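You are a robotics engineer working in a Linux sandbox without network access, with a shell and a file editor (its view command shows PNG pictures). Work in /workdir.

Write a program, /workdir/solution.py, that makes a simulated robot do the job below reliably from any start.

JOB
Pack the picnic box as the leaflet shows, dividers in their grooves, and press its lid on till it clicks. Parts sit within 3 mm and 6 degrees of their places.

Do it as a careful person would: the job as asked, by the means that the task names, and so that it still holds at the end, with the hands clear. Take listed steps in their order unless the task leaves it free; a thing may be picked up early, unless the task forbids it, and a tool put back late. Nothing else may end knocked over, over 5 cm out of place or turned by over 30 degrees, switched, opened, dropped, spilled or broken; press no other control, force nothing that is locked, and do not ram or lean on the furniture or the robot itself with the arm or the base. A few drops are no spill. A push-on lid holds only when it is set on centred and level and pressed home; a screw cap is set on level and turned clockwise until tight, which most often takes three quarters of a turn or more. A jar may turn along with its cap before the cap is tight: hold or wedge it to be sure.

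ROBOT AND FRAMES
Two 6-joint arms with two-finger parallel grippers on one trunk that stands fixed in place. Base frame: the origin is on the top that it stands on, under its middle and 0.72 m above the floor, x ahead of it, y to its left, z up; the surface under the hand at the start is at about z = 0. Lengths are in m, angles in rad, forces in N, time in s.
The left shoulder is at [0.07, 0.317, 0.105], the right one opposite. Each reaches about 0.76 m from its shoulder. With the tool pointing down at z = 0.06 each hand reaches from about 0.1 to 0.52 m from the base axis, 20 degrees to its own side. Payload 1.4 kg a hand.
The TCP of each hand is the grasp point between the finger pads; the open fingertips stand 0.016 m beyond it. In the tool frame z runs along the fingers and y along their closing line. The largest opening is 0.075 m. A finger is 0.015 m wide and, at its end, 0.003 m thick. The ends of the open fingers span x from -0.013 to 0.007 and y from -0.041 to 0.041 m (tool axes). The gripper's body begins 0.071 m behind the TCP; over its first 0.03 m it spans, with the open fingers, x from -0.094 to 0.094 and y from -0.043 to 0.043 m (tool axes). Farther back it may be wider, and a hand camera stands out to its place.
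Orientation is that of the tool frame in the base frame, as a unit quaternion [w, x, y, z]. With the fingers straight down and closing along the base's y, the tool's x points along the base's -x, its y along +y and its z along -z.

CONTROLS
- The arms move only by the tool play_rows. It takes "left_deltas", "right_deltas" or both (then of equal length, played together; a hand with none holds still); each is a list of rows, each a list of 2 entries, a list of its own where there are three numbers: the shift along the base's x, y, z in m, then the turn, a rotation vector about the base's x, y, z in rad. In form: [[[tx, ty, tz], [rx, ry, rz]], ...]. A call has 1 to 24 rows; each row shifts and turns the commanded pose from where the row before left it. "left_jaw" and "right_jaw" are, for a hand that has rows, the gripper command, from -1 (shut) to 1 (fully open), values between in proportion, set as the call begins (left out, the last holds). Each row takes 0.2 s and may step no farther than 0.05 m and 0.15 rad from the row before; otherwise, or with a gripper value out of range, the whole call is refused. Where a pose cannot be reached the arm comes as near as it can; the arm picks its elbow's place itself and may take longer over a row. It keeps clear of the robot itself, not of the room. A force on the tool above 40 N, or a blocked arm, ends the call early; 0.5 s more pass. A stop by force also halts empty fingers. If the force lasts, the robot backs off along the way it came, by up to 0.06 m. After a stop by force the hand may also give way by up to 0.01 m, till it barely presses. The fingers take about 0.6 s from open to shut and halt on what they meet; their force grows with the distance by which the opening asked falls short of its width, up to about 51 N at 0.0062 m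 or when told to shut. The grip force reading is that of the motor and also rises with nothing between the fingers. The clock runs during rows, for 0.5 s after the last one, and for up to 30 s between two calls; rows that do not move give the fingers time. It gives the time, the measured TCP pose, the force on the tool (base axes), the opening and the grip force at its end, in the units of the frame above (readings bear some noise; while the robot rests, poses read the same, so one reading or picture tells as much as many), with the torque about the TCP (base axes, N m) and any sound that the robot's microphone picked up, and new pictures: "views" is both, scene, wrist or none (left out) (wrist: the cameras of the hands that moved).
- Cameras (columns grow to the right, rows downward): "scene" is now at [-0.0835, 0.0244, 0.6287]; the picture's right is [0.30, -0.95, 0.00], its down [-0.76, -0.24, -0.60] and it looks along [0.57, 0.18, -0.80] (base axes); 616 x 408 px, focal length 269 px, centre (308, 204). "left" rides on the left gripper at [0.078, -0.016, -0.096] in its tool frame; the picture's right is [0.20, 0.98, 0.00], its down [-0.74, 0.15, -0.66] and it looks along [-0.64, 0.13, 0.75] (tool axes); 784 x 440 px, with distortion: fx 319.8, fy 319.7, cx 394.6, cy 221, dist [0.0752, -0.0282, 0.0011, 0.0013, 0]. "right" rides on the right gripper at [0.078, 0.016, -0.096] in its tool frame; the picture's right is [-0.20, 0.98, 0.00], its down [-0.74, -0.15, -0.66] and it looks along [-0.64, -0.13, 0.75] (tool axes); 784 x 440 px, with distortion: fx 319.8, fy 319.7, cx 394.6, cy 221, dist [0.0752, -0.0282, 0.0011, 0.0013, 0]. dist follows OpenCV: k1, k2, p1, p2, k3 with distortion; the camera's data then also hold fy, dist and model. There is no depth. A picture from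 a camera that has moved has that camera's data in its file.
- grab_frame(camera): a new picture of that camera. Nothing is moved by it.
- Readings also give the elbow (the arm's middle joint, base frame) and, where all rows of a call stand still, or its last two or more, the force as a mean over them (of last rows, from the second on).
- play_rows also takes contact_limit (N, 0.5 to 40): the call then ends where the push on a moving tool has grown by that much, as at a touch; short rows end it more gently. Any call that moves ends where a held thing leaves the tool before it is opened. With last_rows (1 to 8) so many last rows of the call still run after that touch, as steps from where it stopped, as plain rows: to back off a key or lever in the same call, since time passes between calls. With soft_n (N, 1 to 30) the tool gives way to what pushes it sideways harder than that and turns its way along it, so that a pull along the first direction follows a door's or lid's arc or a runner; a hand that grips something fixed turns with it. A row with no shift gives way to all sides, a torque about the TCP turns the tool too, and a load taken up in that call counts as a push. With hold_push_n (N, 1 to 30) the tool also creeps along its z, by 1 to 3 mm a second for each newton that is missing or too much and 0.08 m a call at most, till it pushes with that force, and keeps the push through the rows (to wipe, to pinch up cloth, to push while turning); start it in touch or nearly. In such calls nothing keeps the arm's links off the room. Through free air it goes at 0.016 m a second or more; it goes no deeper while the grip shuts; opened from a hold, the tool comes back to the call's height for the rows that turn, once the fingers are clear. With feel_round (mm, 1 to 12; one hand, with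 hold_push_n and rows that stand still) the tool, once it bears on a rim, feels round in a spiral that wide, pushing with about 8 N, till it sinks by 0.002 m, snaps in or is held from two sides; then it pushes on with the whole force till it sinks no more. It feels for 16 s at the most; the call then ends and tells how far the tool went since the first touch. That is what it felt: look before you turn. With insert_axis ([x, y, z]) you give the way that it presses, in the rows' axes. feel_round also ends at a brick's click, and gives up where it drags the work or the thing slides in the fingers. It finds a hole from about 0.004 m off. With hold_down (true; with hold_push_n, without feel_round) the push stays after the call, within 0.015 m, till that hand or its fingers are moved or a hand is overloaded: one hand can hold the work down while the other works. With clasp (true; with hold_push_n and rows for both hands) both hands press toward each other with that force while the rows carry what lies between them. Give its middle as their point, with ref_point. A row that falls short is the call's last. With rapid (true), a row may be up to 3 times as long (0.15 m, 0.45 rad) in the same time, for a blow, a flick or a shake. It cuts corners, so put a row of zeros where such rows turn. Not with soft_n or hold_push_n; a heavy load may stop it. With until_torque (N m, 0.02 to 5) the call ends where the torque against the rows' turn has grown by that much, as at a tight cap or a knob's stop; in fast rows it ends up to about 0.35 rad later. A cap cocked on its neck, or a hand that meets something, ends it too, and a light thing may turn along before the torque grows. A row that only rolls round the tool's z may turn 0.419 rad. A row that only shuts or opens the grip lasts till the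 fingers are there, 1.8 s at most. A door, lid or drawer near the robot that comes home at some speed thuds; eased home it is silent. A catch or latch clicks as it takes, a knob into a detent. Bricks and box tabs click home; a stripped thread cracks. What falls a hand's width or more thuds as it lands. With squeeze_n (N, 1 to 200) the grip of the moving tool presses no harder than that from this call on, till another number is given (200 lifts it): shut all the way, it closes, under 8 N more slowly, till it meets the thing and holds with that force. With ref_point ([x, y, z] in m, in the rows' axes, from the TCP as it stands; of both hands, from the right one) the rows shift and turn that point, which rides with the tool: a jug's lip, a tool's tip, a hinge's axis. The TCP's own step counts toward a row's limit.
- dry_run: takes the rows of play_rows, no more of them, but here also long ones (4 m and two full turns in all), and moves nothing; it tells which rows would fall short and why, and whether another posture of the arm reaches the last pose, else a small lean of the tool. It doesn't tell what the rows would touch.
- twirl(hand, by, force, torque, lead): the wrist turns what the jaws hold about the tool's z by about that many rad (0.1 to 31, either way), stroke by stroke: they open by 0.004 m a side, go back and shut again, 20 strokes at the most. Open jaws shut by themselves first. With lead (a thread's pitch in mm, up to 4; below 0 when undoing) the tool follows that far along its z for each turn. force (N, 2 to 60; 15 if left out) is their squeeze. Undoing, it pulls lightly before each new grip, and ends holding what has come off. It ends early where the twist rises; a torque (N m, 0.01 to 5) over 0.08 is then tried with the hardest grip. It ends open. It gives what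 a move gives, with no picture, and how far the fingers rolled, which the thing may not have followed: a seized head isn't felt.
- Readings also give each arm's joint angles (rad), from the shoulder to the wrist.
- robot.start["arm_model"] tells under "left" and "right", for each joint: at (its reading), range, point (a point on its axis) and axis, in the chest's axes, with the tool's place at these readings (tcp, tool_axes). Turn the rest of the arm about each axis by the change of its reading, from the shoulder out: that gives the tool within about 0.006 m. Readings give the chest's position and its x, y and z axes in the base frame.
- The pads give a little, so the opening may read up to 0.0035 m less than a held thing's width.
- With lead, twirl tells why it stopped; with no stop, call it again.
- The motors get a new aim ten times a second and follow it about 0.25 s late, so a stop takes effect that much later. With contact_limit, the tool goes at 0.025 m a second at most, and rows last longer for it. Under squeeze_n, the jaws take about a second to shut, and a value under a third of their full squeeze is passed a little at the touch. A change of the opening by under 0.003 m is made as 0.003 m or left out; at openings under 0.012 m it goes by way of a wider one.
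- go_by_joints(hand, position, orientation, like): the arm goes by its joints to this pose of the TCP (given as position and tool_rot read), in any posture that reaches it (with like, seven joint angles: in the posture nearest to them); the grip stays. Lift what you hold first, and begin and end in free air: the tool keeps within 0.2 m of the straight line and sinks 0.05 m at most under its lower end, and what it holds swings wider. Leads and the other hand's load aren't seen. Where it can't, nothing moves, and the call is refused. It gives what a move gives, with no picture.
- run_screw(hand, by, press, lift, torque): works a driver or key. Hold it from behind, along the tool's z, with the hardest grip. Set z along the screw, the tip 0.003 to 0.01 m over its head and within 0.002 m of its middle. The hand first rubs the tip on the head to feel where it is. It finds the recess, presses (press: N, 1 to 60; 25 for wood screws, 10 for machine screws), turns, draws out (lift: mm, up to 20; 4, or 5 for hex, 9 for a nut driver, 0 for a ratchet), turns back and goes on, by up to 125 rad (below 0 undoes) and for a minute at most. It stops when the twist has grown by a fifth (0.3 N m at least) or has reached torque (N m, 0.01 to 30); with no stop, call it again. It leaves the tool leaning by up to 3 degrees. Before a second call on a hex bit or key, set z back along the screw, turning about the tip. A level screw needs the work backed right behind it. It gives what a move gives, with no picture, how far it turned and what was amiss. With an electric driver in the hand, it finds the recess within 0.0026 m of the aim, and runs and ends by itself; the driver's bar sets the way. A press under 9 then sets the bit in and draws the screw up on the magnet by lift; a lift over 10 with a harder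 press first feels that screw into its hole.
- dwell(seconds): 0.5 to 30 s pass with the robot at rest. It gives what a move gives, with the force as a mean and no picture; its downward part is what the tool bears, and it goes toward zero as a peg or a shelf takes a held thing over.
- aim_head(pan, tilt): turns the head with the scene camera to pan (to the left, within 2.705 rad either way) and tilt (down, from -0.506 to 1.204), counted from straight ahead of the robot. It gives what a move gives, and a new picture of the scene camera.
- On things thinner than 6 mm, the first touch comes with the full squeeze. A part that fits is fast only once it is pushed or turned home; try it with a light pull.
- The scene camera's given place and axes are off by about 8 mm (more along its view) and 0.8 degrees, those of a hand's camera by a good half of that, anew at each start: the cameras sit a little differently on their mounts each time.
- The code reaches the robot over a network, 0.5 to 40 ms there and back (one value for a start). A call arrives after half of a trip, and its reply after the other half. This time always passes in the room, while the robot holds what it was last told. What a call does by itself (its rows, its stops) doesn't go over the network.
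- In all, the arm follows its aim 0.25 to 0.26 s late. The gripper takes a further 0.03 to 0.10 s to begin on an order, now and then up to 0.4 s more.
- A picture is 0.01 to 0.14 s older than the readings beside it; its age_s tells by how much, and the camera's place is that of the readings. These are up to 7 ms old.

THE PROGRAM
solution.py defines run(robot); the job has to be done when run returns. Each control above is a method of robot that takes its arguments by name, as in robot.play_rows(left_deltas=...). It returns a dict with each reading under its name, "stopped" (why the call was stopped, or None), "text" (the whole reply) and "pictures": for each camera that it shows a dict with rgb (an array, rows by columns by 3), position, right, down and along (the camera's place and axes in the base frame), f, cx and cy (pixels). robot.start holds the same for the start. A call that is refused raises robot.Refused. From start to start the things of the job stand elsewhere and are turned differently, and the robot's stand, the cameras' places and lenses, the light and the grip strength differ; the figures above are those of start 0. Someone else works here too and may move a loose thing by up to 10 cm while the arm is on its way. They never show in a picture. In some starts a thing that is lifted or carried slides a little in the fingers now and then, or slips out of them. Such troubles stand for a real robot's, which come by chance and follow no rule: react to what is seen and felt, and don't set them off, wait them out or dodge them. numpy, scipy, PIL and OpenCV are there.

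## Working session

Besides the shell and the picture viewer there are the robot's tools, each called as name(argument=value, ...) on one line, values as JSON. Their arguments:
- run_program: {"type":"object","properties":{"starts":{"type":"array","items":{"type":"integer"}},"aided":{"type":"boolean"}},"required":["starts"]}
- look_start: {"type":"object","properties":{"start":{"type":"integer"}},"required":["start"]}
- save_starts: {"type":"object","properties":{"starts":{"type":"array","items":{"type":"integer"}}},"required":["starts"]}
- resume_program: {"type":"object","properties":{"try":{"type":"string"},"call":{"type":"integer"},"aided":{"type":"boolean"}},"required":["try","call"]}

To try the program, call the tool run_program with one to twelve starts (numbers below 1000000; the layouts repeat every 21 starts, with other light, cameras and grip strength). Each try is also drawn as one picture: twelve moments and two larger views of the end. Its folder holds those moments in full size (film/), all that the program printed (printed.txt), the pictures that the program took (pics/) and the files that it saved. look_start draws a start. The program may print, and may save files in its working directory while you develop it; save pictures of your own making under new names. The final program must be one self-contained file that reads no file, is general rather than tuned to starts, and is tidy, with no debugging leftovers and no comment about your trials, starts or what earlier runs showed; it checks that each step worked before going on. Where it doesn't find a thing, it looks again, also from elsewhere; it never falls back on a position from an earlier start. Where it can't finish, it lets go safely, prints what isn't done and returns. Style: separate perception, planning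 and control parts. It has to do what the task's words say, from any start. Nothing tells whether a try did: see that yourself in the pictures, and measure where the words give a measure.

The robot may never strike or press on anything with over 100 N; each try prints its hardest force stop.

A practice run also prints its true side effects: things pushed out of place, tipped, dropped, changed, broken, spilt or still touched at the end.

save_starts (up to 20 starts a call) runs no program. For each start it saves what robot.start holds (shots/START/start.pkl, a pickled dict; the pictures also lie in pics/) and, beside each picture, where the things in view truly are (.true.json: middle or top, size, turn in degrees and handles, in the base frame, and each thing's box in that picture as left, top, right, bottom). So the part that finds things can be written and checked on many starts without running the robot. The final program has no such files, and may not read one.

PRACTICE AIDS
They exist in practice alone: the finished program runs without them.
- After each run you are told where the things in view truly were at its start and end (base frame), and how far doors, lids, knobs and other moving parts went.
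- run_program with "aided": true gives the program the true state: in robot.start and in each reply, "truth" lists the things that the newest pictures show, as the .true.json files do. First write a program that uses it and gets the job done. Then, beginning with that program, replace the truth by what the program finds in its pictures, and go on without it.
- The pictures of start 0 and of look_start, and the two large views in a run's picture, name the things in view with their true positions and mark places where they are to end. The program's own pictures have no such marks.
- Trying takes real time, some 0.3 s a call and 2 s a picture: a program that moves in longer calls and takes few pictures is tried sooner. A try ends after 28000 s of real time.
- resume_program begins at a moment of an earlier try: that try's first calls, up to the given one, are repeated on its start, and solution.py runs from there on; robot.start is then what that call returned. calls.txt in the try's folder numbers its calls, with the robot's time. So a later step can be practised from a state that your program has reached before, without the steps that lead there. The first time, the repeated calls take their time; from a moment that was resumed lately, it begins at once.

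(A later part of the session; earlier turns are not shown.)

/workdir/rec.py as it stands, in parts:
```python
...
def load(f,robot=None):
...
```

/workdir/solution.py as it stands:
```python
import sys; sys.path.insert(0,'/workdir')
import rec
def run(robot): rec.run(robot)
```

```bash
cd /workdir && cat > a.py <<'E'
import glob,pickle,numpy as np,collections
for run in ('026','027'):
  by=collections.defaultdict(list)
  for d in sorted(glob.glob(f'runs/{run}_*')):
    try: o=pickle.load(open(d+'/exp.pkl','rb'))
    except Exception as e: print(d,e);continue
    for r in o:
        by[(r[0].split()[-1],r[-1])].append((d[-3:],r))
  for k in sorted(by):
    print(run,k,len(by[k]))
    if k[0]=='cake' or k[1]=='P3':
        print('   ',' '.join('%.1f>%.1f/%.1f/%.0f>%.1f'%(r[5][0]-r[3],r[3]-r[4] if r[4] else 0,r[3]-r[6][0],r[6][1],r[3]-r[7][0]) for d,r in by[k][:48]))
E
python3 a.py; sed -n 8,26p runs/026_start10/solution.py
```

```text
026 ('cake', (17.0, 22.1, False, 465.1)) 1
    -0.1>-0.2/7.9/17>12.8
026 ('cake', (18.599999999999998, 5.6, False, 568.9)) 1
    0.4>-0.2/6.6/1>11.2
026 ('cake', (19.099999999999998, 5.1, False, 532.4)) 1
    -0.2>-0.2/6.3/6>10.7
026 ('cake', (19.2, 3.3, False, 493.6)) 1
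    -0.1>-0.2/10.6/16>10.6
026 ('cake', (19.599999999999998, 8.2, False, 408.5)) 1
    -0.4>-0.2/8.8/12>10.2
026 ('cake', (20.0, 3.4, False, 590.9)) 1
    0.6>-0.7/8.6/8>9.8
026 ('cake', (20.0, 3.8, False, 559.4)) 1
    0.4>-0.2/6.3/1>9.8
026 ('cake', (20.0, 4.1, False, 550.9)) 1
    0.4>-0.2/6.3/1>9.8
026 ('cake', (20.0, 4.2, False, 537.4)) 1
    0.4>-0.7/6.6/1>9.8
026 ('cake', (20.2, 1.0, False, 493.3)) 1
    0.1>-0.2/9.6/2>9.6
026 ('cake', (20.2, 1.7, False, 474.4)) 1
    0.1>-0.2/9.6/2>9.6
026 ('cake', (20.5, 1.6, False, 479.1)) 1
    0.3>-0.7/9.3/2>9.3
026 ('cake', (20.5, 1.6, False, 498.0)) 1
    0.3>-0.7/9.3/2>9.3
026 ('cake', (20.6, 1.5, False, 488.6)) 1
    0.6>-0.7/9.2/2>9.2
026 ('cake', (20.6, 2.1, False, 498.3)) 1
    0.3>-0.7/9.2/2>9.2
026 ('cake', (20.6, 7.7, False, 473.8)) 1
    -0.1>-0.2/7.4/20>9.2
026 ('cake', (20.7, 1.3, False, 483.9)) 1
    0.8>-0.2/9.1/1>9.1
026 ('cake', (20.7, 1.7, False, 502.8)) 1
    0.8>-0.2/9.1/1>9.1
026 ('cake', (20.7, 5.3, False, 439.7)) 1
    1.1>-0.7/6.7/2>9.1
026 ('cake', (20.9, 0.8, False, 469.6)) 1
    0.8>-0.7/8.9/1>8.9
026 ('cake', (20.9, 1.0, False, 507.8)) 1
    0.8>-0.7/8.9/1>8.9
026 ('cake', (20.9, 1.8, False, 488.5)) 1
    0.8>-0.7/8.9/1>8.9
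026 ('cake', (20.9, 5.1, False, 451.9)) 1
    0.1>-0.2/6.9/18>8.9
026 ('cake', (21.2, 1.6, False, 600.1)) 1
    0.9>-0.7/8.6/2>8.6
026 ('cake', (21.5, 2.4, False, 586.4)) 1
    0.4>-0.2/8.3/2>8.3
026 ('cake', (21.7, 5.3, False, 368.9)) 1
    0.3>-0.7/8.1/7>8.1
026 ('cake', (21.7, 5.3, False, 395.2)) 1
    0.3>-0.7/7.8/6>8.1
026 ('cake', (21.9, 5.1, False, 426.8)) 1
    -0.4>-0.2/8.5/14>7.9
026 ('cake', (22.0, 0.8, False, 573.4)) 1
    0.9>-0.7/7.8/1>7.8
026 ('cake', (22.0, 4.3, False, 386.1)) 1
    0.6>-0.7/7.4/6>7.8
026 ('cake', (22.2, 3.7, False, 444.5)) 1
    -0.1>-0.2/7.6/3>7.6
026 ('cake', (22.3, 2.4, False, 503.5)) 1
    0.1>-0.2/6.9/5>7.5
026 ('cake', (22.3, 3.3, False, 512.0)) 1
    -0.2>-0.2/7.2/3>7.5
026 ('cake', (22.4, 0.4, False, 483.9)) 1
    0.3>-0.2/7.4/4>7.4
026 ('cake', (22.599999999999998, 2.9, False, 468.8)) 1
    0.1>-0.2/6.9/4>7.2
026 ('cake', (22.599999999999998, 3.2, False, 494.3)) 1
    0.1>-0.2/7.2/3>7.2
026 ('cake', (22.9, 1.1, False, 577.6)) 1
    0.1>-0.2/6.6/2>6.9
026 ('cake', (23.099999999999998, 2.7, False, 377.0)) 1
    0.6>-0.7/5.3/10>6.7
026 ('cake', (23.099999999999998, 3.9, False, 434.9)) 1
    0.5>-0.2/3.4/1>6.7
026 ('cake', (23.2, 0.4, False, 555.1)) 1
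    0.4>-0.7/6.6/0>6.6
026 ('cake', (23.2, 0.5, False, 581.9)) 1
    0.1>-0.7/6.6/1>6.6
026 ('cake', (23.2, 0.7, False, 541.9)) 1
    0.1>-0.2/6.6/0>6.6
026 ('cake', (23.2, 0.7, False, 563.9)) 1
    0.4>-0.7/6.6/0>6.6
026 ('cake', (23.2, 1.2, False, 546.4)) 1
    0.4>-0.7/6.6/0>6.6
026 ('cake', (23.400000000000002, 1.5, False, 461.7)) 1
    0.2>-0.2/6.4/2>6.4
026 ('cake', (23.400000000000002, 2.7, False, 403.8)) 1
    1.3>-0.7/6.0/3>6.4
026 ('cake', (23.400000000000002, 2.8, False, 373.0)) 1
    -0.1>-0.2/6.0/5>6.4
026 ('cake', (23.5, 1.4, False, 455.9)) 1
    0.1>-0.7/6.3/1>6.3
026 ('cake', (23.5, 1.6, False, 485.7)) 1
    0.4>-0.2/6.3/1>6.3
026 ('cake', (23.7, 1.3, False, 453.0)) 1
    -0.1>-0.2/5.8/1>6.1
026 ('cake', (23.7, 1.5, False, 448.9)) 1
    0.5>-0.7/6.4/2>6.1
026 ('cake', (23.8, 0.2, False, 595.4)) 1
    0.4>-0.2/6.6/0>6.0
026 ('cake', (23.8, 1.4, False, 464.5)) 1
    0.9>-0.7/6.0/1>6.0
026 ('cake', (23.8, 1.4, False, 507.8)) 1
    0.6>-0.7/6.0/2>6.0
026 ('cake', (23.8, 1.7, False, 498.8)) 1
    0.6>-0.7/6.0/2>6.0
026 ('cake', (23.8, 2.0, False, 490.0)) 1
    0.9>-0.7/6.0/1>6.0
026 ('cake', (24.0, 1.1, False, 457.2)) 1
    1.1>-0.7/5.8/1>5.8
026 ('cake', (24.1, 1.3, False, 477.2)) 1
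    -0.2>-0.2/5.7/1>5.7
026 ('cake', (24.1, 1.7, False, 481.4)) 1
    1.2>-0.7/5.7/1>5.7
026 ('cake', (24.400000000000002, 4.1, False, 455.4)) 1
    0.1>-0.2/5.4/4>5.4
026 ('cake', (24.5, 4.3, False, 464.8)) 1
    -0.1>-0.2/5.3/4>5.3
026 ('cake', (24.6, 0.5, False, 516.3)) 1
    0.6>-0.7/5.2/1>5.2
026 ('cake', (24.6, 0.8, False, 460.2)) 1
    0.6>-0.2/5.2/1>5.2
026 ('cake', (24.6, 0.8, False, 472.9)) 1
    0.6>-0.7/5.2/1>5.2
026 ('cake', (24.6, 1.0, False, 466.2)) 1
    0.8>-0.7/5.2/1>5.2
026 ('cake', (24.8, 0.4, False, 413.0)) 1
    0.6>-0.7/5.0/1>5.0
026 ('cake', (24.8, 2.9, False, 395.6)) 1
    -0.1>-0.2/5.0/3>5.0
026 ('cake', (24.8, 3.6, False, 567.2)) 1
    0.1>-0.2/5.0/4>5.0
026 ('cake', (24.8, 4.5, False, 528.9)) 1
    -0.1>-0.2/5.0/3>5.0
026 ('cake', (25.0, 3.2, False, 381.1)) 1
    -0.2>-0.2/4.8/3>4.8
026 ('cake', (25.0, 3.5, False, 407.0)) 1
    -0.2>-0.2/4.8/4>4.8
026 ('cake', (25.0, 3.5, False, 411.6)) 1
    0.2>-0.7/4.8/3>4.8
026 ('cake', (25.0, 4.0, False, 363.9)) 1
    -0.2>-0.2/4.8/4>4.8
026 ('cake', (25.1, 3.5, False, 532.2)) 1
    -0.1>-0.2/4.7/3>4.7
026 ('cake', (25.2, 1.1, False, 381.3)) 1
    0.3>-0.2/3.6/1>4.6
026 ('cake', (25.2, 1.5, False, 478.3)) 1
    1.0>-0.7/4.6/1>4.6
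026 ('cake', (25.2, 3.4, False, 439.2)) 1
    -0.4>-0.2/4.6/3>4.6
026 ('cake', (25.2, 3.4, False, 546.2)) 1
    0.2>-0.2/4.6/3>4.6
026 ('cake', (25.5, 2.8, False, 492.1)) 1
    0.2>-0.7/4.3/3>4.3
026 ('cake', (25.5, 2.8, False, 558.2)) 1
    -0.1>-0.2/4.3/3>4.3
026 ('cake', (25.7, 2.8, False, 464.8)) 1
    -0.2>-0.2/4.1/2>4.1
026 ('cake', (25.9, 0.4, False, 399.5)) 1
    -0.1>-0.2/3.9/1>3.9
026 ('cake', (25.9, 2.5, False, 447.8)) 1
    -0.4>-0.2/3.9/2>3.9
026 ('cake', (26.0, 2.3, False, 584.7)) 1
    0.1>-0.2/3.8/2>3.8
026 ('cake', (26.1, 0.8, False, 430.9)) 1
    0.2>-0.7/3.7/1>3.7
026 ('cake', (26.1, 1.3, False, 418.0)) 1
    -0.1>-0.2/3.7/2>3.7
026 ('cake', (26.1, 2.0, False, 456.1)) 1
    0.2>-0.2/3.7/2>3.7
026 ('cake', (26.1, 2.2, False, 355.1)) 1
    0.2>-0.2/3.7/2>3.7
026 ('cake', (26.1, 2.2, False, 481.3)) 1
    -0.2>-0.2/3.7/2>3.7
026 ('cake', (26.1, 2.3, False, 397.9)) 1
    0.2>-0.2/3.7/2>3.7
026 ('cake', (26.1, 2.4, False, 439.6)) 1
    -0.2>-0.2/3.7/2>3.7
026 ('cake', (26.1, 2.4, False, 487.4)) 1
    -0.1>-0.2/3.7/2>3.7
026 ('cake', (26.1, 2.6, False, 529.3)) 1
    0.2>-0.2/3.7/2>3.7
026 ('cake', (26.1, 2.7, False, 512.6)) 1
    -0.1>-0.2/3.7/2>3.7
026 ('cake', (26.200000000000003, 1.0, False, 390.4)) 1
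    0.3>-0.2/3.6/1>3.6
026 ('cake', (26.200000000000003, 1.5, False, 429.6)) 1
    -0.1>-0.2/3.6/2>3.6
026 ('cake', (26.200000000000003, 1.7, False, 502.7)) 1
    -0.1>-0.2/3.6/2>3.6
026 ('cake', (26.200000000000003, 1.7, False, 549.2)) 1
    0.1>-0.2/3.6/1>3.6
026 ('cake', (26.200000000000003, 1.8, False, 437.8)) 1
    0.1>-0.2/3.6/2>3.6
026 ('cake', (26.200000000000003, 2.1, False, 364.1)) 1
    -0.1>-0.2/3.6/2>3.6
026 ('cake', (26.200000000000003, 2.1, False, 446.7)) 1
    -0.1>-0.2/3.6/2>3.6
026 ('cake', (26.200000000000003, 2.1, False, 522.9)) 1
    0.1>-0.2/3.6/2>3.6
026 ('cake', (26.200000000000003, 2.2, False, 355.2)) 1
    0.3>-0.2/3.6/2>3.6
026 ('cake', (26.200000000000003, 2.3, False, 386.6)) 1
    0.2>-0.2/3.6/2>3.6
026 ('cake', (26.200000000000003, 2.4, False, 430.8)) 1
    -0.1>-0.2/3.6/2>3.6
026 ('cake', (26.4, 1.6, False, 409.9)) 1
    0.2>-0.2/3.4/2>3.4
026 ('cake', (26.4, 2.1, False, 504.3)) 1
    0.2>-0.2/3.4/2>3.4
026 ('cake', (26.4, 2.4, False, 422.1)) 1
    0.5>-0.7/3.4/1>3.4
026 ('cake', (26.5, 1.3, False, 402.2)) 1
    0.6>-0.7/3.3/2>3.3
026 ('cake', (26.5, 1.4, False, 485.8)) 1
    0.2>-0.7/3.3/2>3.3
026 ('cake', (26.5, 1.4, False, 490.5)) 1
    0.6>-0.2/3.3/2>3.3
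026 ('cake', (26.5, 1.4, False, 589.1)) 1
    0.3>-0.7/3.3/2>3.3
026 ('cake', (26.5, 1.6, False, 420.9)) 1
    0.2>-0.2/3.3/2>3.3
026 ('cake', (26.5, 1.6, False, 473.0)) 1
    0.2>-0.2/3.3/2>3.3
026 ('cake', (26.5, 1.7, False, 415.8)) 1
    0.2>-0.2/3.3/2>3.3
026 ('cake', (26.5, 1.7, False, 460.4)) 1
    0.6>-0.7/3.3/2>3.3
026 ('cake', (26.5, 1.7, False, 507.0)) 1
    0.2>-0.7/3.3/2>3.3
026 ('cake', (26.5, 1.7, False, 536.5)) 1
    0.3>-0.7/3.3/2>3.3
026 ('cake', (26.5, 1.8, False, 372.2)) 1
    0.2>-0.2/3.3/2>3.3
026 ('cake', (26.5, 1.8, False, 442.2)) 1
    0.3>-0.7/3.3/1>3.3
026 ('cake', (26.5, 1.8, False, 443.7)) 1
    0.2>-0.7/3.3/2>3.3
026 ('cake', (26.5, 1.9, False, 553.6)) 1
    0.3>-0.7/3.3/2>3.3
026 ('cake', (26.5, 2.0, False, 359.1)) 1
    0.6>-0.7/3.3/2>3.3
026 ('cake', (26.5, 2.0, False, 389.6)) 1
    0.6>-0.2/3.3/1>3.3
026 ('cake', (26.5, 2.2, False, 503.1)) 1
    0.2>-0.7/3.3/1>3.3
026 ('cake', (26.5, 2.2, False, 575.8)) 1
    0.3>-0.2/3.3/3>3.3
026 ('cake', (26.5, 2.3, False, 494.4)) 1
    0.2>-0.2/3.3/2>3.3
026 ('cake', (26.599999999999998, 1.1, False, 347.1)) 1
    0.6>-0.2/3.2/2>3.2
026 ('cake', (26.599999999999998, 1.9, False, 359.5)) 1
    0.6>-0.7/3.2/1>3.2
026 ('cake', (26.599999999999998, 1.9, False, 455.9)) 1
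    0.3>-0.2/3.2/1>3.2
026 ('cake', (26.599999999999998, 2.0, False, 443.5)) 1
    0.3>-0.7/3.2/2>3.2
026 ('cake', (26.599999999999998, 2.2, False, 434.8)) 1
    0.3>-0.7/3.2/2>3.2
026 ('cake', (26.700000000000003, 1.2, False, 401.3)) 1
    0.8>-0.2/3.1/2>3.1
026 ('cake', (26.700000000000003, 1.3, False, 521.0)) 1
    0.5>-0.2/3.1/2>3.1
026 ('cake', (26.700000000000003, 1.4, False, 485.9)) 1
    0.7>-0.2/3.1/2>3.1
026 ('cake', (26.700000000000003, 1.4, False, 524.3)) 1
    0.4>-0.7/3.1/2>3.1
026 ('cake', (26.700000000000003, 1.5, False, 390.9)) 1
    0.4>-0.7/3.1/1>3.1
026 ('cake', (26.700000000000003, 1.5, False, 408.1)) 1
    0.4>-0.7/3.1/2>3.1
026 ('cake', (26.700000000000003, 1.6, False, 511.3)) 1
    0.7>-0.2/3.1/2>3.1
026 ('cake', (26.700000000000003, 1.7, False, 550.5)) 1
    0.5>-0.7/3.1/2>3.1
026 ('cake', (26.700000000000003, 1.8, False, 413.7)) 1
    0.5>-0.7/3.1/1>3.1
026 ('cake', (26.700000000000003, 1.8, False, 425.2)) 1
    0.7>-0.7/3.1/1>3.1
026 ('cake', (26.700000000000003, 1.8, False, 459.8)) 1
    0.6>-0.7/3.1/1>3.1
026 ('cake', (26.700000000000003, 1.8, False, 540.7)) 1
    0.6>-0.2/3.1/2>3.1
026 ('cake', (26.700000000000003, 1.8, False, 580.1)) 1
    0.8>-0.7/3.1/2>3.1
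026 ('cake', (26.700000000000003, 1.9, False, 537.4)) 1
    0.5>-0.2/3.1/2>3.1
026 ('cake', (26.700000000000003, 2.1, False, 438.2)) 1
    0.4>-0.2/3.1/2>3.1
026 ('cake', (26.700000000000003, 2.1, False, 442.3)) 1
    0.7>-0.7/3.1/2>3.1
026 ('cake', (26.700000000000003, 2.1, False, 527.1)) 1
    0.3>-0.7/3.3/1>3.1
026 ('cake', (26.700000000000003, 2.2, False, 498.5)) 1
    0.7>-0.7/3.1/2>3.1
026 ('cake', (26.700000000000003, 2.3, False, 468.6)) 1
    0.7>-0.2/3.1/2>3.1
026 ('cake', (26.9, 0.8, False, 468.7)) 1
    1.0>-0.7/2.5/2>2.9
026 ('cake', (26.9, 1.5, False, 450.7)) 1
    1.0>-0.7/2.9/2>2.9
026 ('cake', (26.9, 1.5, False, 451.8)) 1
    1.0>-0.7/2.9/1>2.9
026 ('cake', (26.9, 1.7, False, 376.3)) 1
    0.6>-0.7/2.9/2>2.9
026 ('cake', (26.9, 1.8, False, 393.9)) 1
    0.6>-0.7/2.9/2>2.9
026 ('cake', (26.9, 1.8, False, 420.1)) 1
    0.6>-0.7/2.9/1>2.9
026 ('cake', (26.9, 1.9, False, 351.4)) 1
    1.0>-0.7/2.9/1>2.9
026 ('cake', (26.9, 1.9, False, 460.2)) 1
    0.6>-0.7/2.9/1>2.9
026 ('cake', (26.9, 1.9, False, 477.3)) 1
    0.6>-0.7/2.9/2>2.9
026 ('cake', (26.9, 1.9, False, 494.5)) 1
    1.0>-0.7/2.9/2>2.9
026 ('cake', (26.9, 2.0, False, 446.6)) 1
    0.8>-0.2/3.1/1>2.9
026 ('cake', (27.0, 0.7, False, 416.6)) 1
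    1.0>-0.7/2.8/1>2.8
026 ('cake', (27.0, 1.0, False, 399.7)) 1
    1.0>-0.7/2.8/1>2.8
026 ('cake', (27.0, 1.1, False, 405.6)) 1
    1.1>-0.7/2.8/1>2.8
026 ('cake', (27.0, 1.1, False, 412.3)) 1
    -0.1>-0.2/2.8/2>2.8
026 ('cake', (27.0, 1.4, False, 490.1)) 1
    1.0>-0.7/2.8/2>2.8
026 ('cake', (27.0, 1.4, False, 515.6)) 1
    1.0>-0.7/2.8/2>2.8
026 ('cake', (27.0, 1.7, False, 500.5)) 1
    0.8>-0.7/2.8/1>2.8
026 ('cake', (27.0, 1.7, False, 533.1)) 1
    1.0>-0.7/2.8/1>2.8
026 ('cake', (27.0, 1.8, False, 525.0)) 1
    0.8>-0.7/2.8/2>2.8
026 ('cake', (27.0, 2.1, False, 541.7)) 1
    0.8>-0.7/2.8/2>2.8
026 ('cake', (27.0, 2.2, False, 473.0)) 1
    1.0>-0.7/2.8/2>2.8
026 ('cake', (27.099999999999998, 1.7, False, 571.6)) 1
    1.0>-0.7/2.7/2>2.7
026 ('cake', (27.3, 0.7, False, 451.0)) 1
    0.4>-0.7/2.5/1>2.5
026 ('cake', (27.3, 0.8, False, 520.0)) 1
    0.2>-0.2/2.5/2>2.5
026 ('cake', (27.3, 1.0, False, 433.9)) 1
    0.2>-0.7/2.5/1>2.5
026 ('cake', (27.3, 1.0, False, 516.7)) 1
    0.2>-0.7/2.5/2>2.5
026 ('cake', (27.3, 1.1, False, 498.8)) 1
    0.2>-0.2/2.5/2>2.5
026 ('cake', (27.3, 1.2, False, 385.3)) 1
    0.2>-0.7/2.5/1>2.5
026 ('cake', (27.3, 1.2, False, 451.8)) 1
    1.3>-0.7/2.5/1>2.5
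026 ('cake', (27.3, 1.2, False, 477.3)) 1
    0.2>-0.2/2.5/2>2.5
026 ('cake', (27.3, 1.3, False, 368.2)) 1
    1.0>-0.7/2.9/2>2.5
026 ('cake', (27.3, 1.3, False, 481.6)) 1
    0.4>-0.7/2.5/1>2.5
026 ('cake', (27.3, 1.4, False, 404.0)) 1
    0.2>-0.2/2.5/1>2.5
026 ('cake', (27.3, 1.6, False, 533.5)) 1
    1.1>-0.7/2.5/2>2.5
026 ('cake', (27.599999999999998, 0.5, False, 496.2)) 1
    0.5>-0.2/2.2/1>2.2
026 ('cake', (27.599999999999998, 0.7, False, 468.9)) 1
    0.6>-0.7/2.2/1>2.2
026 ('cake', (27.599999999999998, 1.1, False, 508.4)) 1
    0.5>-0.7/2.2/2>2.2
026 ('cake', (27.7, 1.3, False, 448.0)) 1
    0.6>-0.2/2.1/1>2.1
026 ('cake', (27.799999999999997, 0.9, False, 545.1)) 1
    0.8>-0.7/2.0/1>2.0
026 ('cake', (27.799999999999997, 1.2, False, 562.3)) 1
    0.8>-0.7/2.0/1>2.0
026 ('omelette', (26.700000000000003, 5.2, False, 634.7)) 1
026 ('omelette', (27.799999999999997, 11.4, False, 628.8)) 1
026 ('omelette', (28.1, 3.1, False, 658.7)) 1
026 ('omelette', (29.6, 1.6, False, 687.6)) 1
026 ('omelette', (29.6, 1.7, False, 648.8)) 1
026 ('omelette', (29.9, 0.9, False, 673.6)) 1
026 ('omelette', (29.9, 1.2, False, 653.7)) 1
026 ('omelette', (29.9, 2.0, False, 692.3)) 1
026 ('omelette', (30.200000000000003, 1.3, False, 663.6)) 1
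026 ('omelette', (30.200000000000003, 1.4, False, 682.9)) 1
026 ('omelette', (31.0, 1.5, False, 644.1)) 1
026 ('omelette', (31.099999999999998, 6.7, False, 574.1)) 1
026 ('omelette', (31.3, 6.3, False, 777.4)) 1
026 ('omelette', (31.8, 1.0, False, 674.0)) 1
026 ('omelette', (31.9, 0.1, False, 639.4)) 1
026 ('omelette', (31.9, 0.6, False, 678.2)) 1
026 ('omelette', (32.2, 5.3, False, 723.1)) 1
026 ('omelette', (32.5, 1.1, False, 668.7)) 1
026 ('omelette', (33.099999999999994, 3.4, False, 735.8)) 1
026 ('omelette', (33.6, 3.0, False, 753.9)) 1
026 ('omelette', (33.6, 3.7, False, 749.1)) 1
026 ('omelette', (33.9, 2.2, False, 725.7)) 1
026 ('omelette', (33.9, 2.3, False, 693.0)) 1
026 ('omelette', (33.9, 2.6, False, 741.0)) 1
026 ('omelette', (33.9, 3.2, False, 678.9)) 1
026 ('omelette', (34.2, 2.2, False, 688.1)) 1
026 ('omelette', (34.2, 2.2, False, 697.8)) 1
026 ('omelette', (34.2, 2.4, False, 702.4)) 1
026 ('omelette', (34.2, 2.6, False, 707.2)) 1
026 ('omelette', (34.2, 2.8, False, 772.5)) 1
026 ('omelette', (34.2, 3.4, False, 745.0)) 1
026 ('omelette', (34.3, 2.4, False, 587.8)) 1
026 ('omelette', (34.3, 2.5, False, 628.9)) 1
026 ('omelette', (34.3, 2.7, False, 610.8)) 1
026 ('omelette', (34.3, 3.1, False, 615.6)) 1
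026 ('omelette', (34.5, 1.9, False, 712.2)) 1
026 ('omelette', (34.5, 2.6, False, 767.8)) 1
< truncated lines 422-731 >
...7, 0.2, False, 55.0)) 1
026 ('roll', (31.7, 0.4, False, 59.4)) 1
026 ('roll', (31.7, 1.8, False, 378.1)) 1
026 ('roll', (31.7, 1.9, False, 387.3)) 1
026 ('roll', (31.7, 2.0, False, 404.9)) 1
026 ('roll', (31.7, 2.1, False, 208.1)) 1
026 ('roll', (31.8, 0.8, False, 70.6)) 1
026 ('roll', (31.8, 1.8, False, 301.8)) 1
026 ('roll', (31.8, 1.9, False, 42.8)) 1
026 ('roll', (31.8, 1.9, False, 133.1)) 1
026 ('roll', (31.8, 1.9, False, 293.2)) 1
026 ('roll', (31.8, 2.0, False, 73.5)) 1
026 ('roll', (31.8, 2.1, False, 210.1)) 1
026 ('roll', (31.8, 2.4, False, 123.8)) 1
026 ('roll', (31.8, 2.4, False, 169.4)) 1
026 ('roll', (31.8, 2.5, False, 61.2)) 1
026 ('roll', (31.8, 2.5, False, 160.1)) 1
026 ('roll', (31.9, 1.7, False, 43.7)) 1
026 ('roll', (31.9, 1.7, False, 78.4)) 1
026 ('roll', (31.9, 1.8, False, 150.2)) 1
026 ('roll', (31.9, 1.9, False, 61.4)) 1
026 ('roll', (31.9, 2.0, False, 133.9)) 1
026 ('roll', (31.9, 2.1, False, 307.4)) 1
026 ('roll', (32.0, 0.9, False, 63.8)) 1
026 ('roll', (32.0, 1.4, False, 216.2)) 1
026 ('roll', (32.0, 1.7, False, 118.7)) 1
026 ('roll', (32.0, 1.7, False, 152.8)) 1
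026 ('roll', (32.0, 1.7, False, 242.7)) 1
026 ('roll', (32.0, 1.8, False, 296.6)) 1
026 ('roll', (32.0, 2.0, False, 284.2)) 1
026 ('roll', (32.0, 2.1, False, 61.7)) 1
026 ('roll', (32.0, 2.2, False, 87.5)) 1
026 ('roll', (32.0, 2.2, False, 272.2)) 1
026 ('roll', (32.0, 2.3, False, 31.5)) 1
026 ('roll', (32.0, 2.4, False, 294.8)) 1
026 ('roll', (32.0, 2.5, False, 276.7)) 1
026 ('roll', (32.099999999999994, 0.5, False, 133.0)) 1
026 ('roll', (32.099999999999994, 1.0, False, 137.2)) 1
026 ('roll', (32.099999999999994, 1.4, False, 340.4)) 1
026 ('roll', (32.099999999999994, 1.5, False, 64.9)) 1
026 ('roll', (32.099999999999994, 1.5, False, 337.9)) 1
026 ('roll', (32.099999999999994, 1.9, False, 123.9)) 1
026 ('roll', (32.099999999999994, 2.1, False, 77.7)) 1
026 ('roll', (32.099999999999994, 2.1, False, 303.2)) 1
026 ('roll', (32.099999999999994, 2.3, False, 322.0)) 1
026 ('roll', (32.2, 0.9, False, 99.9)) 1
026 ('roll', (32.2, 1.3, False, 79.4)) 1
026 ('roll', (32.2, 1.4, False, 68.2)) 1
026 ('roll', (32.2, 1.4, False, 182.7)) 1
026 ('roll', (32.2, 1.5, False, 31.2)) 1
026 ('roll', (32.2, 1.5, False, 74.9)) 1
026 ('roll', (32.2, 1.5, False, 138.0)) 1
026 ('roll', (32.2, 1.5, False, 319.5)) 1
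026 ('roll', (32.2, 1.6, False, 129.4)) 1
026 ('roll', (32.2, 1.6, False, 154.5)) 1
026 ('roll', (32.2, 1.6, False, 181.1)) 1
026 ('roll', (32.2, 1.6, False, 369.3)) 1
026 ('roll', (32.2, 1.7, False, 96.1)) 1
026 ('roll', (32.2, 1.7, False, 390.6)) 1
026 ('roll', (32.2, 1.8, False, 409.1)) 1
026 ('roll', (32.2, 1.9, False, 87.2)) 1
026 ('roll', (32.2, 1.9, False, 373.9)) 1
026 ('roll', (32.2, 2.0, False, 306.3)) 1
026 ('roll', (32.2, 2.1, False, 65.8)) 1
026 ('roll', (32.2, 2.1, False, 247.1)) 1
026 ('roll', (32.2, 2.2, False, 281.1)) 1
026 ('roll', (32.2, 2.3, False, 28.1)) 1
026 ('roll', (32.2, 3.0, False, 391.7)) 1
026 ('roll', (32.4, 0.2, False, 141.3)) 1
026 ('roll', (32.4, 1.1, False, 320.6)) 1
026 ('roll', (32.4, 1.2, False, 183.7)) 1
026 ('roll', (32.4, 1.2, False, 300.9)) 1
026 ('roll', (32.4, 1.3, False, 220.5)) 1
026 ('roll', (32.4, 1.3, False, 322.1)) 1
026 ('roll', (32.4, 1.4, False, 127.3)) 1
026 ('roll', (32.4, 1.4, False, 366.5)) 1
026 ('roll', (32.4, 1.5, False, 186.8)) 1
026 ('roll', (32.4, 1.5, False, 275.6)) 1
026 ('roll', (32.4, 1.6, False, 66.0)) 1
026 ('roll', (32.4, 1.6, False, 91.8)) 1
026 ('roll', (32.4, 1.6, False, 203.7)) 1
026 ('roll', (32.4, 1.7, False, 69.2)) 1
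026 ('roll', (32.4, 1.7, False, 207.7)) 1
026 ('roll', (32.4, 1.7, False, 413.4)) 1
026 ('roll', (32.4, 1.8, False, 175.3)) 1
026 ('roll', (32.4, 1.9, False, 35.0)) 1
026 ('roll', (32.4, 1.9, False, 246.7)) 1
026 ('roll', (32.4, 1.9, False, 267.6)) 1
026 ('roll', (32.4, 2.0, False, 42.9)) 1
026 ('roll', (32.4, 2.0, False, 139.9)) 1
026 ('roll', (32.4, 2.1, False, 326.1)) 1
026 ('roll', (32.4, 2.3, False, 90.7)) 1
026 ('roll', (32.4, 2.7, False, 162.5)) 1
026 ('roll', (32.5, 1.3, False, 39.4)) 1
026 ('roll', (32.5, 1.3, False, 163.4)) 1
026 ('roll', (32.5, 1.4, False, 74.5)) 1
026 ('roll', (32.5, 1.6, False, 91.5)) 1
026 ('roll', (32.5, 1.6, False, 323.8)) 1
026 ('roll', (32.5, 1.8, False, 142.1)) 1
026 ('roll', (32.5, 1.8, False, 172.0)) 1
026 ('roll', (32.5, 1.9, False, 35.3)) 1
026 ('roll', (32.5, 2.1, False, 288.9)) 1
026 ('roll', (32.5, 2.1, False, 378.0)) 1
026 ('roll', (32.5, 2.1, False, 415.7)) 1
026 ('roll', (32.5, 2.3, False, 394.7)) 1
026 ('roll', (32.5, 3.0, False, 403.0)) 1
026 ('roll', (32.7, 1.0, False, 195.4)) 1
026 ('roll', (32.7, 1.0, False, 364.9)) 1
026 ('roll', (32.7, 1.1, False, 222.2)) 1
026 ('roll', (32.7, 1.1, False, 346.7)) 1
026 ('roll', (32.7, 1.2, False, 206.0)) 1
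026 ('roll', (32.7, 1.2, False, 313.2)) 1
026 ('roll', (32.7, 1.2, False, 356.1)) 1
026 ('roll', (32.7, 1.3, False, 154.8)) 1
026 ('roll', (32.7, 1.5, False, 32.3)) 1
026 ('roll', (32.7, 1.7, False, 417.8)) 1
026 ('roll', (32.7, 1.8, False, 313.1)) 1
026 ('roll', (32.7, 1.9, False, 400.5)) 1
026 ('roll', (32.7, 2.1, False, 230.0)) 1
026 ('roll', (32.7, 2.3, False, 95.0)) 1
026 ('roll', (32.7, 2.7, False, 238.6)) 1
026 ('roll', (32.7, 3.0, False, 373.7)) 1
026 ('roll', (32.800000000000004, 0.9, False, 116.0)) 1
026 ('roll', (32.800000000000004, 1.1, False, 148.5)) 1
026 ('roll', (32.800000000000004, 1.1, False, 170.2)) 1
026 ('roll', (32.800000000000004, 1.3, False, 74.4)) 1
026 ('roll', (32.800000000000004, 1.3, False, 131.1)) 1
026 ('roll', (32.800000000000004, 1.3, False, 146.2)) 1
026 ('roll', (32.800000000000004, 1.3, False, 195.0)) 1
026 ('roll', (32.800000000000004, 1.3, False, 211.9)) 1
026 ('roll', (32.800000000000004, 1.4, False, 56.9)) 1
026 ('roll', (32.800000000000004, 1.4, False, 199.3)) 1
026 ('roll', (32.800000000000004, 1.4, False, 233.4)) 1
026 ('roll', (32.800000000000004, 1.5, False, 57.4)) 1
026 ('roll', (32.800000000000004, 1.5, False, 229.1)) 1
026 ('roll', (32.800000000000004, 1.9, False, 309.2)) 1
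026 ('roll', (32.800000000000004, 2.0, False, 242.4)) 1
026 ('roll', (32.800000000000004, 2.2, False, 40.3)) 1
026 ('roll', (32.800000000000004, 2.2, False, 326.4)) 1
026 ('roll', (32.800000000000004, 2.2, False, 398.7)) 1
026 ('roll', (32.9, 0.4, False, 280.6)) 1
026 ('roll', (32.9, 0.8, False, 314.9)) 1
026 ('roll', (32.9, 1.0, False, 91.8)) 1
026 ('roll', (32.9, 1.0, False, 333.6)) 1
026 ('roll', (32.9, 1.1, False, 171.0)) 1
026 ('roll', (32.9, 1.4, False, 355.6)) 1
026 ('roll', (32.9, 1.5, False, 262.9)) 1
026 ('roll', (32.9, 2.4, False, 158.2)) 1
026 ('roll', (32.9, 2.4, False, 179.6)) 1
026 ('roll', (33.0, 1.1, False, 172.6)) 1
026 ('roll', (33.0, 1.3, False, 362.5)) 1
026 ('roll', (33.0, 2.6, False, 52.1)) 1
026 ('roll', (33.099999999999994, 0.7, False, 174.2)) 1
026 ('roll', (33.099999999999994, 0.8, False, 35.8)) 1
026 ('roll', (33.099999999999994, 0.9, False, 48.0)) 1
026 ('roll', (33.099999999999994, 1.2, False, 123.0)) 1
026 ('roll', (33.099999999999994, 1.5, False, 157.3)) 1
026 ('roll', (33.099999999999994, 1.5, False, 317.8)) 1
026 ('roll', (33.099999999999994, 1.6, False, 203.4)) 1
026 ('roll', (33.099999999999994, 1.9, False, 411.4)) 1
026 ('roll', (33.099999999999994, 2.0, False, 407.1)) 1
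026 ('roll', (33.099999999999994, 2.5, False, 334.8)) 1
026 ('roll', (33.099999999999994, 2.6, False, 382.2)) 1
026 ('roll', (33.099999999999994, 3.1, False, 424.6)) 1
026 ('roll', (33.2, 1.2, False, 316.2)) 1
026 ('roll', (33.2, 2.2, False, 149.9)) 1
026 ('roll', (33.300000000000004, 0.5, False, 379.3)) 1
026 ('roll', (33.300000000000004, 0.7, False, 284.8)) 1
026 ('roll', (33.300000000000004, 1.0, False, 146.7)) 1
026 ('roll', (33.300000000000004, 1.0, False, 271.7)) 1
026 ('roll', (33.300000000000004, 1.0, False, 344.4)) 1
026 ('roll', (33.300000000000004, 1.7, False, 56.4)) 1
026 ('roll', (33.300000000000004, 1.9, False, 176.9)) 1
026 ('roll', (33.5, 0.8, False, 83.5)) 1
026 ('roll', (33.5, 0.8, False, 114.7)) 1
026 ('roll', (33.5, 1.0, False, 204.4)) 1
026 ('roll', (33.5, 1.1, False, 48.8)) 1
026 ('roll', (33.5, 1.5, False, 165.9)) 1
026 ('roll', (33.5, 1.6, False, 292.3)) 1
026 ('roll', (33.5, 2.7, False, 288.3)) 1
026 ('roll', (33.6, 0.0, False, 83.2)) 1
026 ('roll', (33.6, 0.6, False, 353.4)) 1
026 ('roll', (33.6, 0.9, False, 370.8)) 1
026 ('roll', (33.6, 1.8, False, 221.5)) 1
026 ('roll', (33.6, 2.3, False, 432.5)) 1
026 ('roll', (33.6, 2.4, False, 60.7)) 1
026 ('roll', (33.8, 0.9, False, 329.5)) 1
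026 ('roll', (33.8, 1.1, False, 304.1)) 1
026 ('roll', (33.9, 1.3, False, 369.8)) 1
026 ('roll', (33.9, 2.0, False, 181.1)) 1
026 ('roll', (33.9, 2.1, False, 86.5)) 1
026 ('roll', (34.7, 1.1, False, 304.9)) 1
026 ('roll', (34.7, 1.5, False, 310.6)) 1
026 ('roll', (35.4, 1.0, False, 150.8)) 1
026 ('roll', (35.4, 1.0, False, 217.7)) 1
026 ('roll', (35.4, 1.0, False, 428.7)) 1
026 ('roll', (35.4, 1.1, False, 200.0)) 1
026 ('roll', (35.6, 0.8, False, 120.0)) 1
027 ('cake', 'P1') 72
    9.3>0.0/2.7/1>2.7 8.8>0.0/4.7/10>5.2 9.3>0.0/2.4/1>2.4 9.8>0.0/6.6/6>6.8 10.7>0.0/2.2/0>1.5 10.5>0.0/4.0/2>4.0 10.7>0.0/2.2/1>1.5 11.6>0.0/4.0/2>4.0 12.3>0.0/3.6/1>3.6 11.8>0.0/2.9/2>2.9 12.3>0.0/3.6/1>3.6 12.8>0.0/3.1/1>3.1 9.4>0.0/3.3/7>4.1 9.6>0.0/2.8/1>2.8 9.9>0.0/2.8/2>2.8 10.4>0.0/2.5/1>2.5 10.7>0.0/2.0/1>2.0 11.0>0.0/1.7/1>1.7 11.0>0.0/4.7/2>4.7 11.0>0.0/3.9/1>3.9 11.8>0.0/4.1/0>4.1 11.8>0.0/5.8/2>5.8 12.9>0.0/5.8/1>5.8 12.3>0.0/7.1/3>7.1 9.2>0.0/2.2/9>2.2 8.9>0.0/3.4/8>4.3 10.1>0.0/2.8/1>2.8 9.5>0.0/3.1/2>3.1 10.1>0.0/2.5/1>2.5 10.7>0.0/2.2/1>2.2 11.0>0.0/1.9/1>1.9 11.3>0.0/1.6/1>1.6 11.9>0.0/2.5/11>2.8 12.2>0.0/4.0/10>4.6 12.8>0.0/9.1/1>8.8 13.1>0.0/8.8/1>8.5 9.0>0.0/5.7/13>7.1 9.4>0.0/2.5/1>2.5 9.7>0.0/2.9/2>2.9 10.5>0.0/1.5/1>1.5 10.5>0.0/2.5/1>2.5 10.8>0.0/2.2/1>2.2 10.5>0.0/2.2/1>2.2 11.1>0.0/1.8/1>1.8 12.2>0.0/3.9/5>4.3 12.5>0.0/2.2/1>2.2 11.8>0.0/3.6/8>4.3 12.9>0.0/2.9/2>2.9
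027 ('cake', 'P2') 36
    9.3>4.4/3.6/5>4.0 9.5>4.4/3.3/1>3.3 10.5>4.4/2.4/0>2.4 11.4>4.4/3.3/1>3.3 11.6>4.4/4.3/1>4.3 12.5>4.4/3.3/1>3.3 8.8>4.4/0.9/1>0.4 10.2>4.4/1.7/1>1.7 11.0>4.4/2.0/1>2.0 11.2>4.4/3.6/0>3.1 11.8>4.4/3.9/1>4.1 12.3>4.4/3.6/1>3.6 8.9>4.4/5.2/4>4.9 10.4>4.4/2.5/1>2.5 10.4>4.4/2.2/1>2.2 11.0>4.4/1.9/0>1.9 11.9>4.4/3.4/11>2.8 13.1>4.4/5.8/0>5.8 9.0>4.4/2.5/1>2.5 10.1>4.4/2.5/1>2.5 10.5>4.4/2.2/1>2.2 10.8>4.4/2.2/1>2.2 11.8>4.4/4.6/3>4.6 12.5>4.4/3.2/1>3.2 9.6>4.4/3.7/4>4.0 10.2>4.4/1.7/1>1.7 10.8>4.4/2.0/0>2.0 11.1>4.4/1.7/0>1.7 11.7>4.4/2.8/1>2.8 12.8>4.4/2.8/1>2.8 8.8>4.4/0.9/0>0.2 10.0>4.4/1.7/1>1.7 10.8>4.4/2.1/1>2.1 11.5>4.4/1.3/1>1.3 11.9>4.4/5.6/4>5.6 12.7>4.4/2.9/2>2.9
027 ('cake', 'P3') 144
    4.2>2.2/3.6/2>3.6 4.5>2.5/2.4/1>2.4 4.7>2.8/3.3/2>3.3 4.7>2.2/2.2/0>2.2 4.7>2.5/3.8/2>3.8 5.4>2.8/3.8/2>3.8 5.4>2.2/3.6/2>3.6 5.4>2.5/2.4/1>2.4 5.6>2.8/3.8/2>3.8 6.3>2.2/3.8/2>3.8 6.3>2.5/2.7/1>2.7 6.3>2.8/3.6/2>3.6 6.5>2.2/2.2/1>2.2 6.8>2.5/3.8/2>3.8 7.2>2.8/2.7/2>2.7 7.5>2.2/2.4/0>2.4 7.7>2.5/3.8/2>3.8 7.2>2.8/2.7/1>2.7 7.5>2.2/2.4/1>2.4 7.7>2.5/3.8/2>3.8 8.2>2.8/2.7/1>2.7 8.4>2.2/2.4/1>2.4 8.6>2.5/3.1/2>3.1 8.8>2.8/2.9/2>2.9 4.0>2.2/3.3/5>2.8 4.2>2.5/2.8/0>2.8 4.2>2.8/2.8/0>2.8 4.2>2.2/2.8/0>2.8 4.2>2.5/2.8/0>2.8 5.3>2.8/2.8/0>2.8 5.3>2.2/2.8/0>2.8 5.3>2.5/2.8/0>2.8 5.3>2.8/2.8/0>2.8 5.3>2.2/2.8/0>2.8 6.4>2.5/2.8/0>2.8 6.4>2.8/2.8/0>2.8 6.4>2.2/2.8/0>2.8 6.4>2.5/2.8/0>2.8 6.4>2.8/2.8/0>2.8 7.2>2.2/2.8/0>2.8 7.2>2.5/2.8/0>2.8 7.2>2.8/2.8/0>2.8 7.2>2.2/2.8/0>2.8 7.2>2.5/2.8/0>2.8 8.3>2.8/2.8/0>2.8 8.3>2.2/2.8/0>2.8 8.3>2.5/2.8/0>2.8 8.3>2.8/2.8/0>2.8
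027 ('cake', 'P4') 36
    9.8>0.0/5.4/4>5.6 10.2>0.0/4.3/2>4.3 10.9>0.0/5.2/5>5.4 12.1>0.0/3.8/1>3.8 12.1>0.0/3.8/1>3.8 12.8>0.0/4.7/7>5.4 9.1>0.0/3.9/4>4.1 10.7>0.0/2.3/1>2.3 11.2>0.0/3.3/11>3.3 12.0>0.0/7.1/5>7.4 12.3>0.0/6.0/3>6.3 12.9>0.0/5.8/1>5.8 9.8>0.0/3.1/1>2.8 10.1>0.0/2.8/1>2.8 11.0>0.0/4.0/8>5.2 11.3>0.0/3.1/2>3.1 11.9>0.0/7.3/8>7.3 13.4>0.0/8.5/1>8.5 9.7>0.0/3.2/1>3.2 10.5>0.0/4.3/5>4.6 10.8>0.0/3.6/11>5.3 11.1>0.0/5.7/5>5.7 12.5>0.0/2.9/2>2.9 13.2>0.0/2.5/1>2.5 9.3>0.0/3.1/2>3.1 10.5>0.0/6.0/7>6.3 11.1>0.0/4.0/8>4.9 11.4>0.0/4.6/3>4.9 11.7>0.0/4.3/4>4.6 12.5>0.0/3.1/2>3.1 8.8>0.0/4.1/4>4.4 10.4>0.0/2.5/1>2.5 11.2>0.0/4.4/7>5.2 11.9>0.0/4.1/7>4.4 11.9>0.0/4.1/4>4.4 12.3>0.0/6.0/6>6.0
027 ('omelette', 'P1') 72
027 ('omelette', 'P2') 36
027 ('omelette', 'P3') 144
    3.8>2.2/2.2/1>1.9 3.8>2.5/4.2/2>4.2 4.7>2.8/3.1/1>3.1 4.9>2.2/3.3/1>3.3 4.7>2.5/2.2/0>1.9 4.9>2.8/2.9/1>2.9 5.2>2.2/1.9/0>1.9 5.2>2.5/2.9/1>2.6 5.4>2.8/2.4/1>2.4 5.4>2.2/2.4/1>2.4 5.6>2.5/2.4/1>2.4 5.6>2.8/3.1/1>3.1 5.9>2.2/2.2/0>2.2 6.8>2.5/2.2/0>2.2 6.8>2.8/2.9/1>2.9 7.0>2.2/1.9/0>1.9 7.0>2.5/2.6/1>2.9 7.3>2.8/2.6/1>2.6 7.5>2.2/2.4/0>2.4 7.7>2.5/2.4/1>2.4 7.7>2.8/3.1/1>3.1 7.9>2.2/2.2/0>2.2 8.9>2.5/2.2/0>2.2 8.9>2.8/2.9/1>2.9 4.5>2.2/2.0/2>2.2 4.0>2.5/3.6/2>3.3 4.5>2.8/4.1/2>4.1 4.8>2.2/2.0/0>1.7 5.3>2.5/2.5/2>2.5 4.5>2.8/1.7/0>1.7 5.3>2.2/2.2/2>2.2 5.6>2.5/1.4/0>1.4 5.6>2.8/4.7/2>1.7 5.3>2.2/2.5/2>2.2 5.9>2.5/1.4/0>1.4 6.4>2.8/2.0/0>2.5 6.4>2.2/2.5/0>2.5 6.7>2.5/2.5/0>2.5 6.7>2.8/2.5/0>2.5 6.7>2.2/2.5/0>2.5 7.5>2.5/2.5/0>2.5 7.5>2.8/2.5/0>2.5 7.5>2.2/2.5/0>2.5 7.5>2.5/2.5/0>2.5 7.5>2.8/2.5/0>2.5 8.6>2.2/2.5/0>2.5 8.6>2.5/2.5/0>2.5 8.6>2.8/2.5/0>2.5
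027 ('omelette', 'P4') 36
027 ('roll', 'P1') 216
027 ('roll', 'P2') 108
027 ('roll', 'P3') 144
    4.2>2.2/3.8/2>3.6 4.2>2.5/2.7/1>2.7 4.5>2.8/4.3/2>4.3 4.9>2.2/2.0/1>2.0 4.9>2.5/3.8/1>3.8 5.1>2.8/2.7/1>2.7 5.4>2.2/2.4/1>2.4 5.6>2.5/2.4/2>2.4 5.6>2.8/4.3/2>4.3 5.6>2.2/2.0/1>2.0 5.8>2.5/4.3/2>4.3 5.8>2.8/2.9/2>2.9 6.1>2.2/2.0/0>2.0 7.2>2.5/2.9/0>2.9 7.2>2.8/2.9/0>2.9 7.2>2.2/2.0/0>2.0 7.2>2.5/2.9/0>2.9 7.2>2.8/2.9/0>2.9 8.1>2.2/2.0/0>2.0 8.1>2.5/2.9/0>2.9 8.1>2.8/2.9/0>2.9 8.1>2.2/2.0/0>2.0 8.1>2.5/2.9/0>2.9 9.1>2.8/2.9/0>2.9 3.9>2.2/1.8/1>2.0 3.9>2.5/2.9/1>2.6 4.4>2.8/2.6/1>2.6 4.4>2.2/2.3/1>2.3 4.7>2.5/2.0/1>2.3 4.7>2.8/3.1/1>2.9 5.0>2.2/3.7/3>3.9 5.0>2.5/2.9/1>2.6 5.2>2.8/2.6/1>2.6 5.5>2.2/2.3/1>2.3 5.5>2.5/2.6/0>2.6 6.6>2.8/2.6/0>2.6 6.6>2.2/2.6/0>2.6 6.6>2.5/2.6/0>2.6 6.6>2.8/2.6/0>2.6 6.6>2.2/2.6/0>2.6 7.4>2.5/2.6/0>2.6 7.4>2.8/2.6/0>2.6 7.4>2.2/2.6/0>2.6 7.4>2.5/2.6/0>2.6 7.4>2.8/2.6/0>2.6 8.5>2.2/2.6/0>2.6 8.5>2.5/2.6/0>2.6 8.5>2.8/2.6/0>2.6
027 ('roll', 'P4') 108
    M.Packer.pick=pick2
    def close(arm,width,squeeze):
        h=arm.hand.name;R=arm.robot;thing=cur[0]
        def go(w,n,**k):
            if w is not None: k[h+'_jaw']=2*w/.075-1
            r=R.play_rows(**{h+'_deltas':[[[0,0,0],[0,0,0]]]*n},**k)
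            return (r[h+'_grip_width']*1e3,r[h+'_gripper_force'],bool(r['stopped']),r['clock'])
        for k in range(16):
            t=width+(-.2,.3)[k%2]*1e-3+(.0004 if 'cake' in thing.kind.name else 0)
            a=go(width+.005+.0002*k,1,squeeze_n=200)
            a=go(t,1)
            b=go(0,1,squeeze_n=1)
            c=go(None,5) if k<10 else go(b[0]*1e-3+.0002,5,squeeze_n=200)
            out.append((thing.kind.name,id(thing),k,width*1e3,t*1e3,a,b,c));pickle.dump(out,open('exp.pkl','wb'))
        go(width+.012,2,squeeze_n=200)
        thing.packed=True
        raise M.Setback('x')
    M.Arm.close=close
    M.print=lambda *a:None
```

```bash
cd /workdir && cat > a.py <<'E'
import glob,pickle,numpy as np,collections
by=collections.defaultdict(list)
for d in sorted(glob.glob(f'runs/027_*')):
    try: o=pickle.load(open(d+'/exp.pkl','rb'))
    except Exception as e: continue
    for r in o: by[(r[0].split()[-1],r[-1])].append((r[5][0]-r[3],r[3]-r[6][0],r[6][1],r[3]-r[7][0],r[7][1],r[6][3]-r[5][3],r[6][2],r[7][2]))
for k in sorted(by):
    a=np.array(by[k]);s=a[(a[:,0]>9.8)&(a[:,0]<11.1)] if k[1]!='P3' else a
    print(k,len(a),'all',np.histogram(a[:,1],np.arange(0,11))[0],'| phase',np.histogram(s[:,1],np.arange(0,11))[0],'F>5: %d'%(a[:,2]>5).sum(),'Fhold %.1f'%np.median(s[:,4]),'t %.2f'%np.median(a[:,5]),'stops',a[:,6].sum(),a[:,7].sum())
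by=collections.defaultdict(list)
for d in sorted(glob.glob(f'runs/030_*')):
    try: o=pickle.load(open(d+'/exp.pkl','rb'))
    except Exception as e: continue
    for r in o: by[(r[0].split()[-1],r[4],r[5])].append((r[3]-r[7][0],r[7][1],r[7][3]-r[6][3]))
for k in sorted(by):
    a=np.array(by[k])
    if k[0]=='cake': print(k,len(a),np.histogram(a[:,0],np.arange(-3,11))[0],'t %.2f'%np.median(a[:,2]),'F>5',(a[:,1]>5).sum())
E
python3 a.py
```

```text
('cake', 'P1') 72 all [ 1 10 33 15  6  3  1  1  1  1] | phase [ 1  7 16  1  2  0  0  0  0  0] F>5: 11 Fhold 1.1 t 1.60 stops 0.0 0.0
('cake', 'P2') 36 all [ 2  6 13 10  2  3  0  0  0  0] | phase [0 5 9 0 0 0 0 0 0 0] F>5: 1 Fhold 1.0 t 1.50 stops 3.0 0.0
('cake', 'P3') 144 all [ 0 15 85 33 10  0  0  0  1  0] | phase [ 0 15 85 33 10  0  0  0  1  0] F>5: 1 Fhold 0.2 t 0.90 stops 58.0 4.0
('cake', 'P4') 36 all [ 0  0  5 10 11  4  3  2  1  0] | phase [0 0 3 1 4 2 1 0 0 0] F>5: 10 Fhold 3.0 t 1.55 stops 0.0 0.0
('omelette', 'P1') 72 all [17 15 24  7  5  3  0  1  0  0] | phase [ 0  6 13  1  1  0  0  0  0  0] F>5: 1 Fhold 1.6 t 1.50 stops 0.0 0.0
('omelette', 'P2') 36 all [ 9 11 10  2  1  2  1  0  0  0] | phase [0 4 5 0 0 1 0 0 0 0] F>5: 0 Fhold 1.6 t 1.50 stops 4.0 0.0
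('omelette', 'P3') 144 all [  0  20 101  18   5   0   0   0   0   0] | phase [  0  20 101  18   5   0   0   0   0   0] F>5: 0 Fhold 0.3 t 0.90 stops 1.0 0.0
('omelette', 'P4') 36 all [5 5 6 2 3 7 6 2 0 0] | phase [0 1 2 0 0 3 2 0 0 0] F>5: 6 Fhold 3.0 t 1.60 stops 0.0 0.0
('roll', 'P1') 216 all [12 44 70 28 23 16  9  5  8  1] | phase [ 1 19 37  1  9  5  1  0  3  0] F>5: 17 Fhold 1.2 t 1.60 stops 0.0 0.0
('roll', 'P2') 108 all [ 7 21 42 15  8 13  2  0  0  0] | phase [ 0 15 21  2  3  4  0  0  0  0] F>5: 7 Fhold 1.1 t 1.50 stops 6.0 0.0
('roll', 'P3') 144 all [  0  12 104  24   3   0   0   0   0   0] | phase [  0  12 104  24   3   0   0   0   0   0] F>5: 1 Fhold 0.1 t 0.90 stops 23.0 0.0
('roll', 'P4') 108 all [ 0  2 14 28 21 18 12  2  7  1] | phase [ 0  0  4  5 10  5  6  1  3  0] F>5: 37 Fhold 3.2 t 1.70 stops 0.0 0.0
('cake', 3.9, 1) 24 [ 0  0  0  0  0 14  8  1  1  0  0  0  0] t 1.10 F>5 4
('cake', 3.9, 2) 24 [ 0  0  0  0  1  6 11  3  2  0  1  0  0] t 1.30 F>5 2
('cake', 3.9, 3) 24 [0 0 0 0 2 9 6 5 0 2 0 0 0] t 1.50 F>5 1
('cake', 6.9, 3) 24 [0 0 0 0 1 7 4 8 2 1 1 0 0] t 1.80 F>5 0
('cake', 6.9, 4) 24 [0 0 0 0 4 9 6 2 1 2 0 0 0] t 1.90 F>5 2
('cake', 9.9, 4) 24 [0 0 0 0 3 4 9 4 2 1 1 0 0] t 2.10 F>5 2
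('cake', 9.9, 5) 72 [ 0  0  0  0  4 33 17  9  3  3  3  0  0] t 2.30 F>5 0
('cake', 9.9, 6) 24 [0 0 0 0 1 8 9 3 1 1 1 0 0] t 2.45 F>5 1
```

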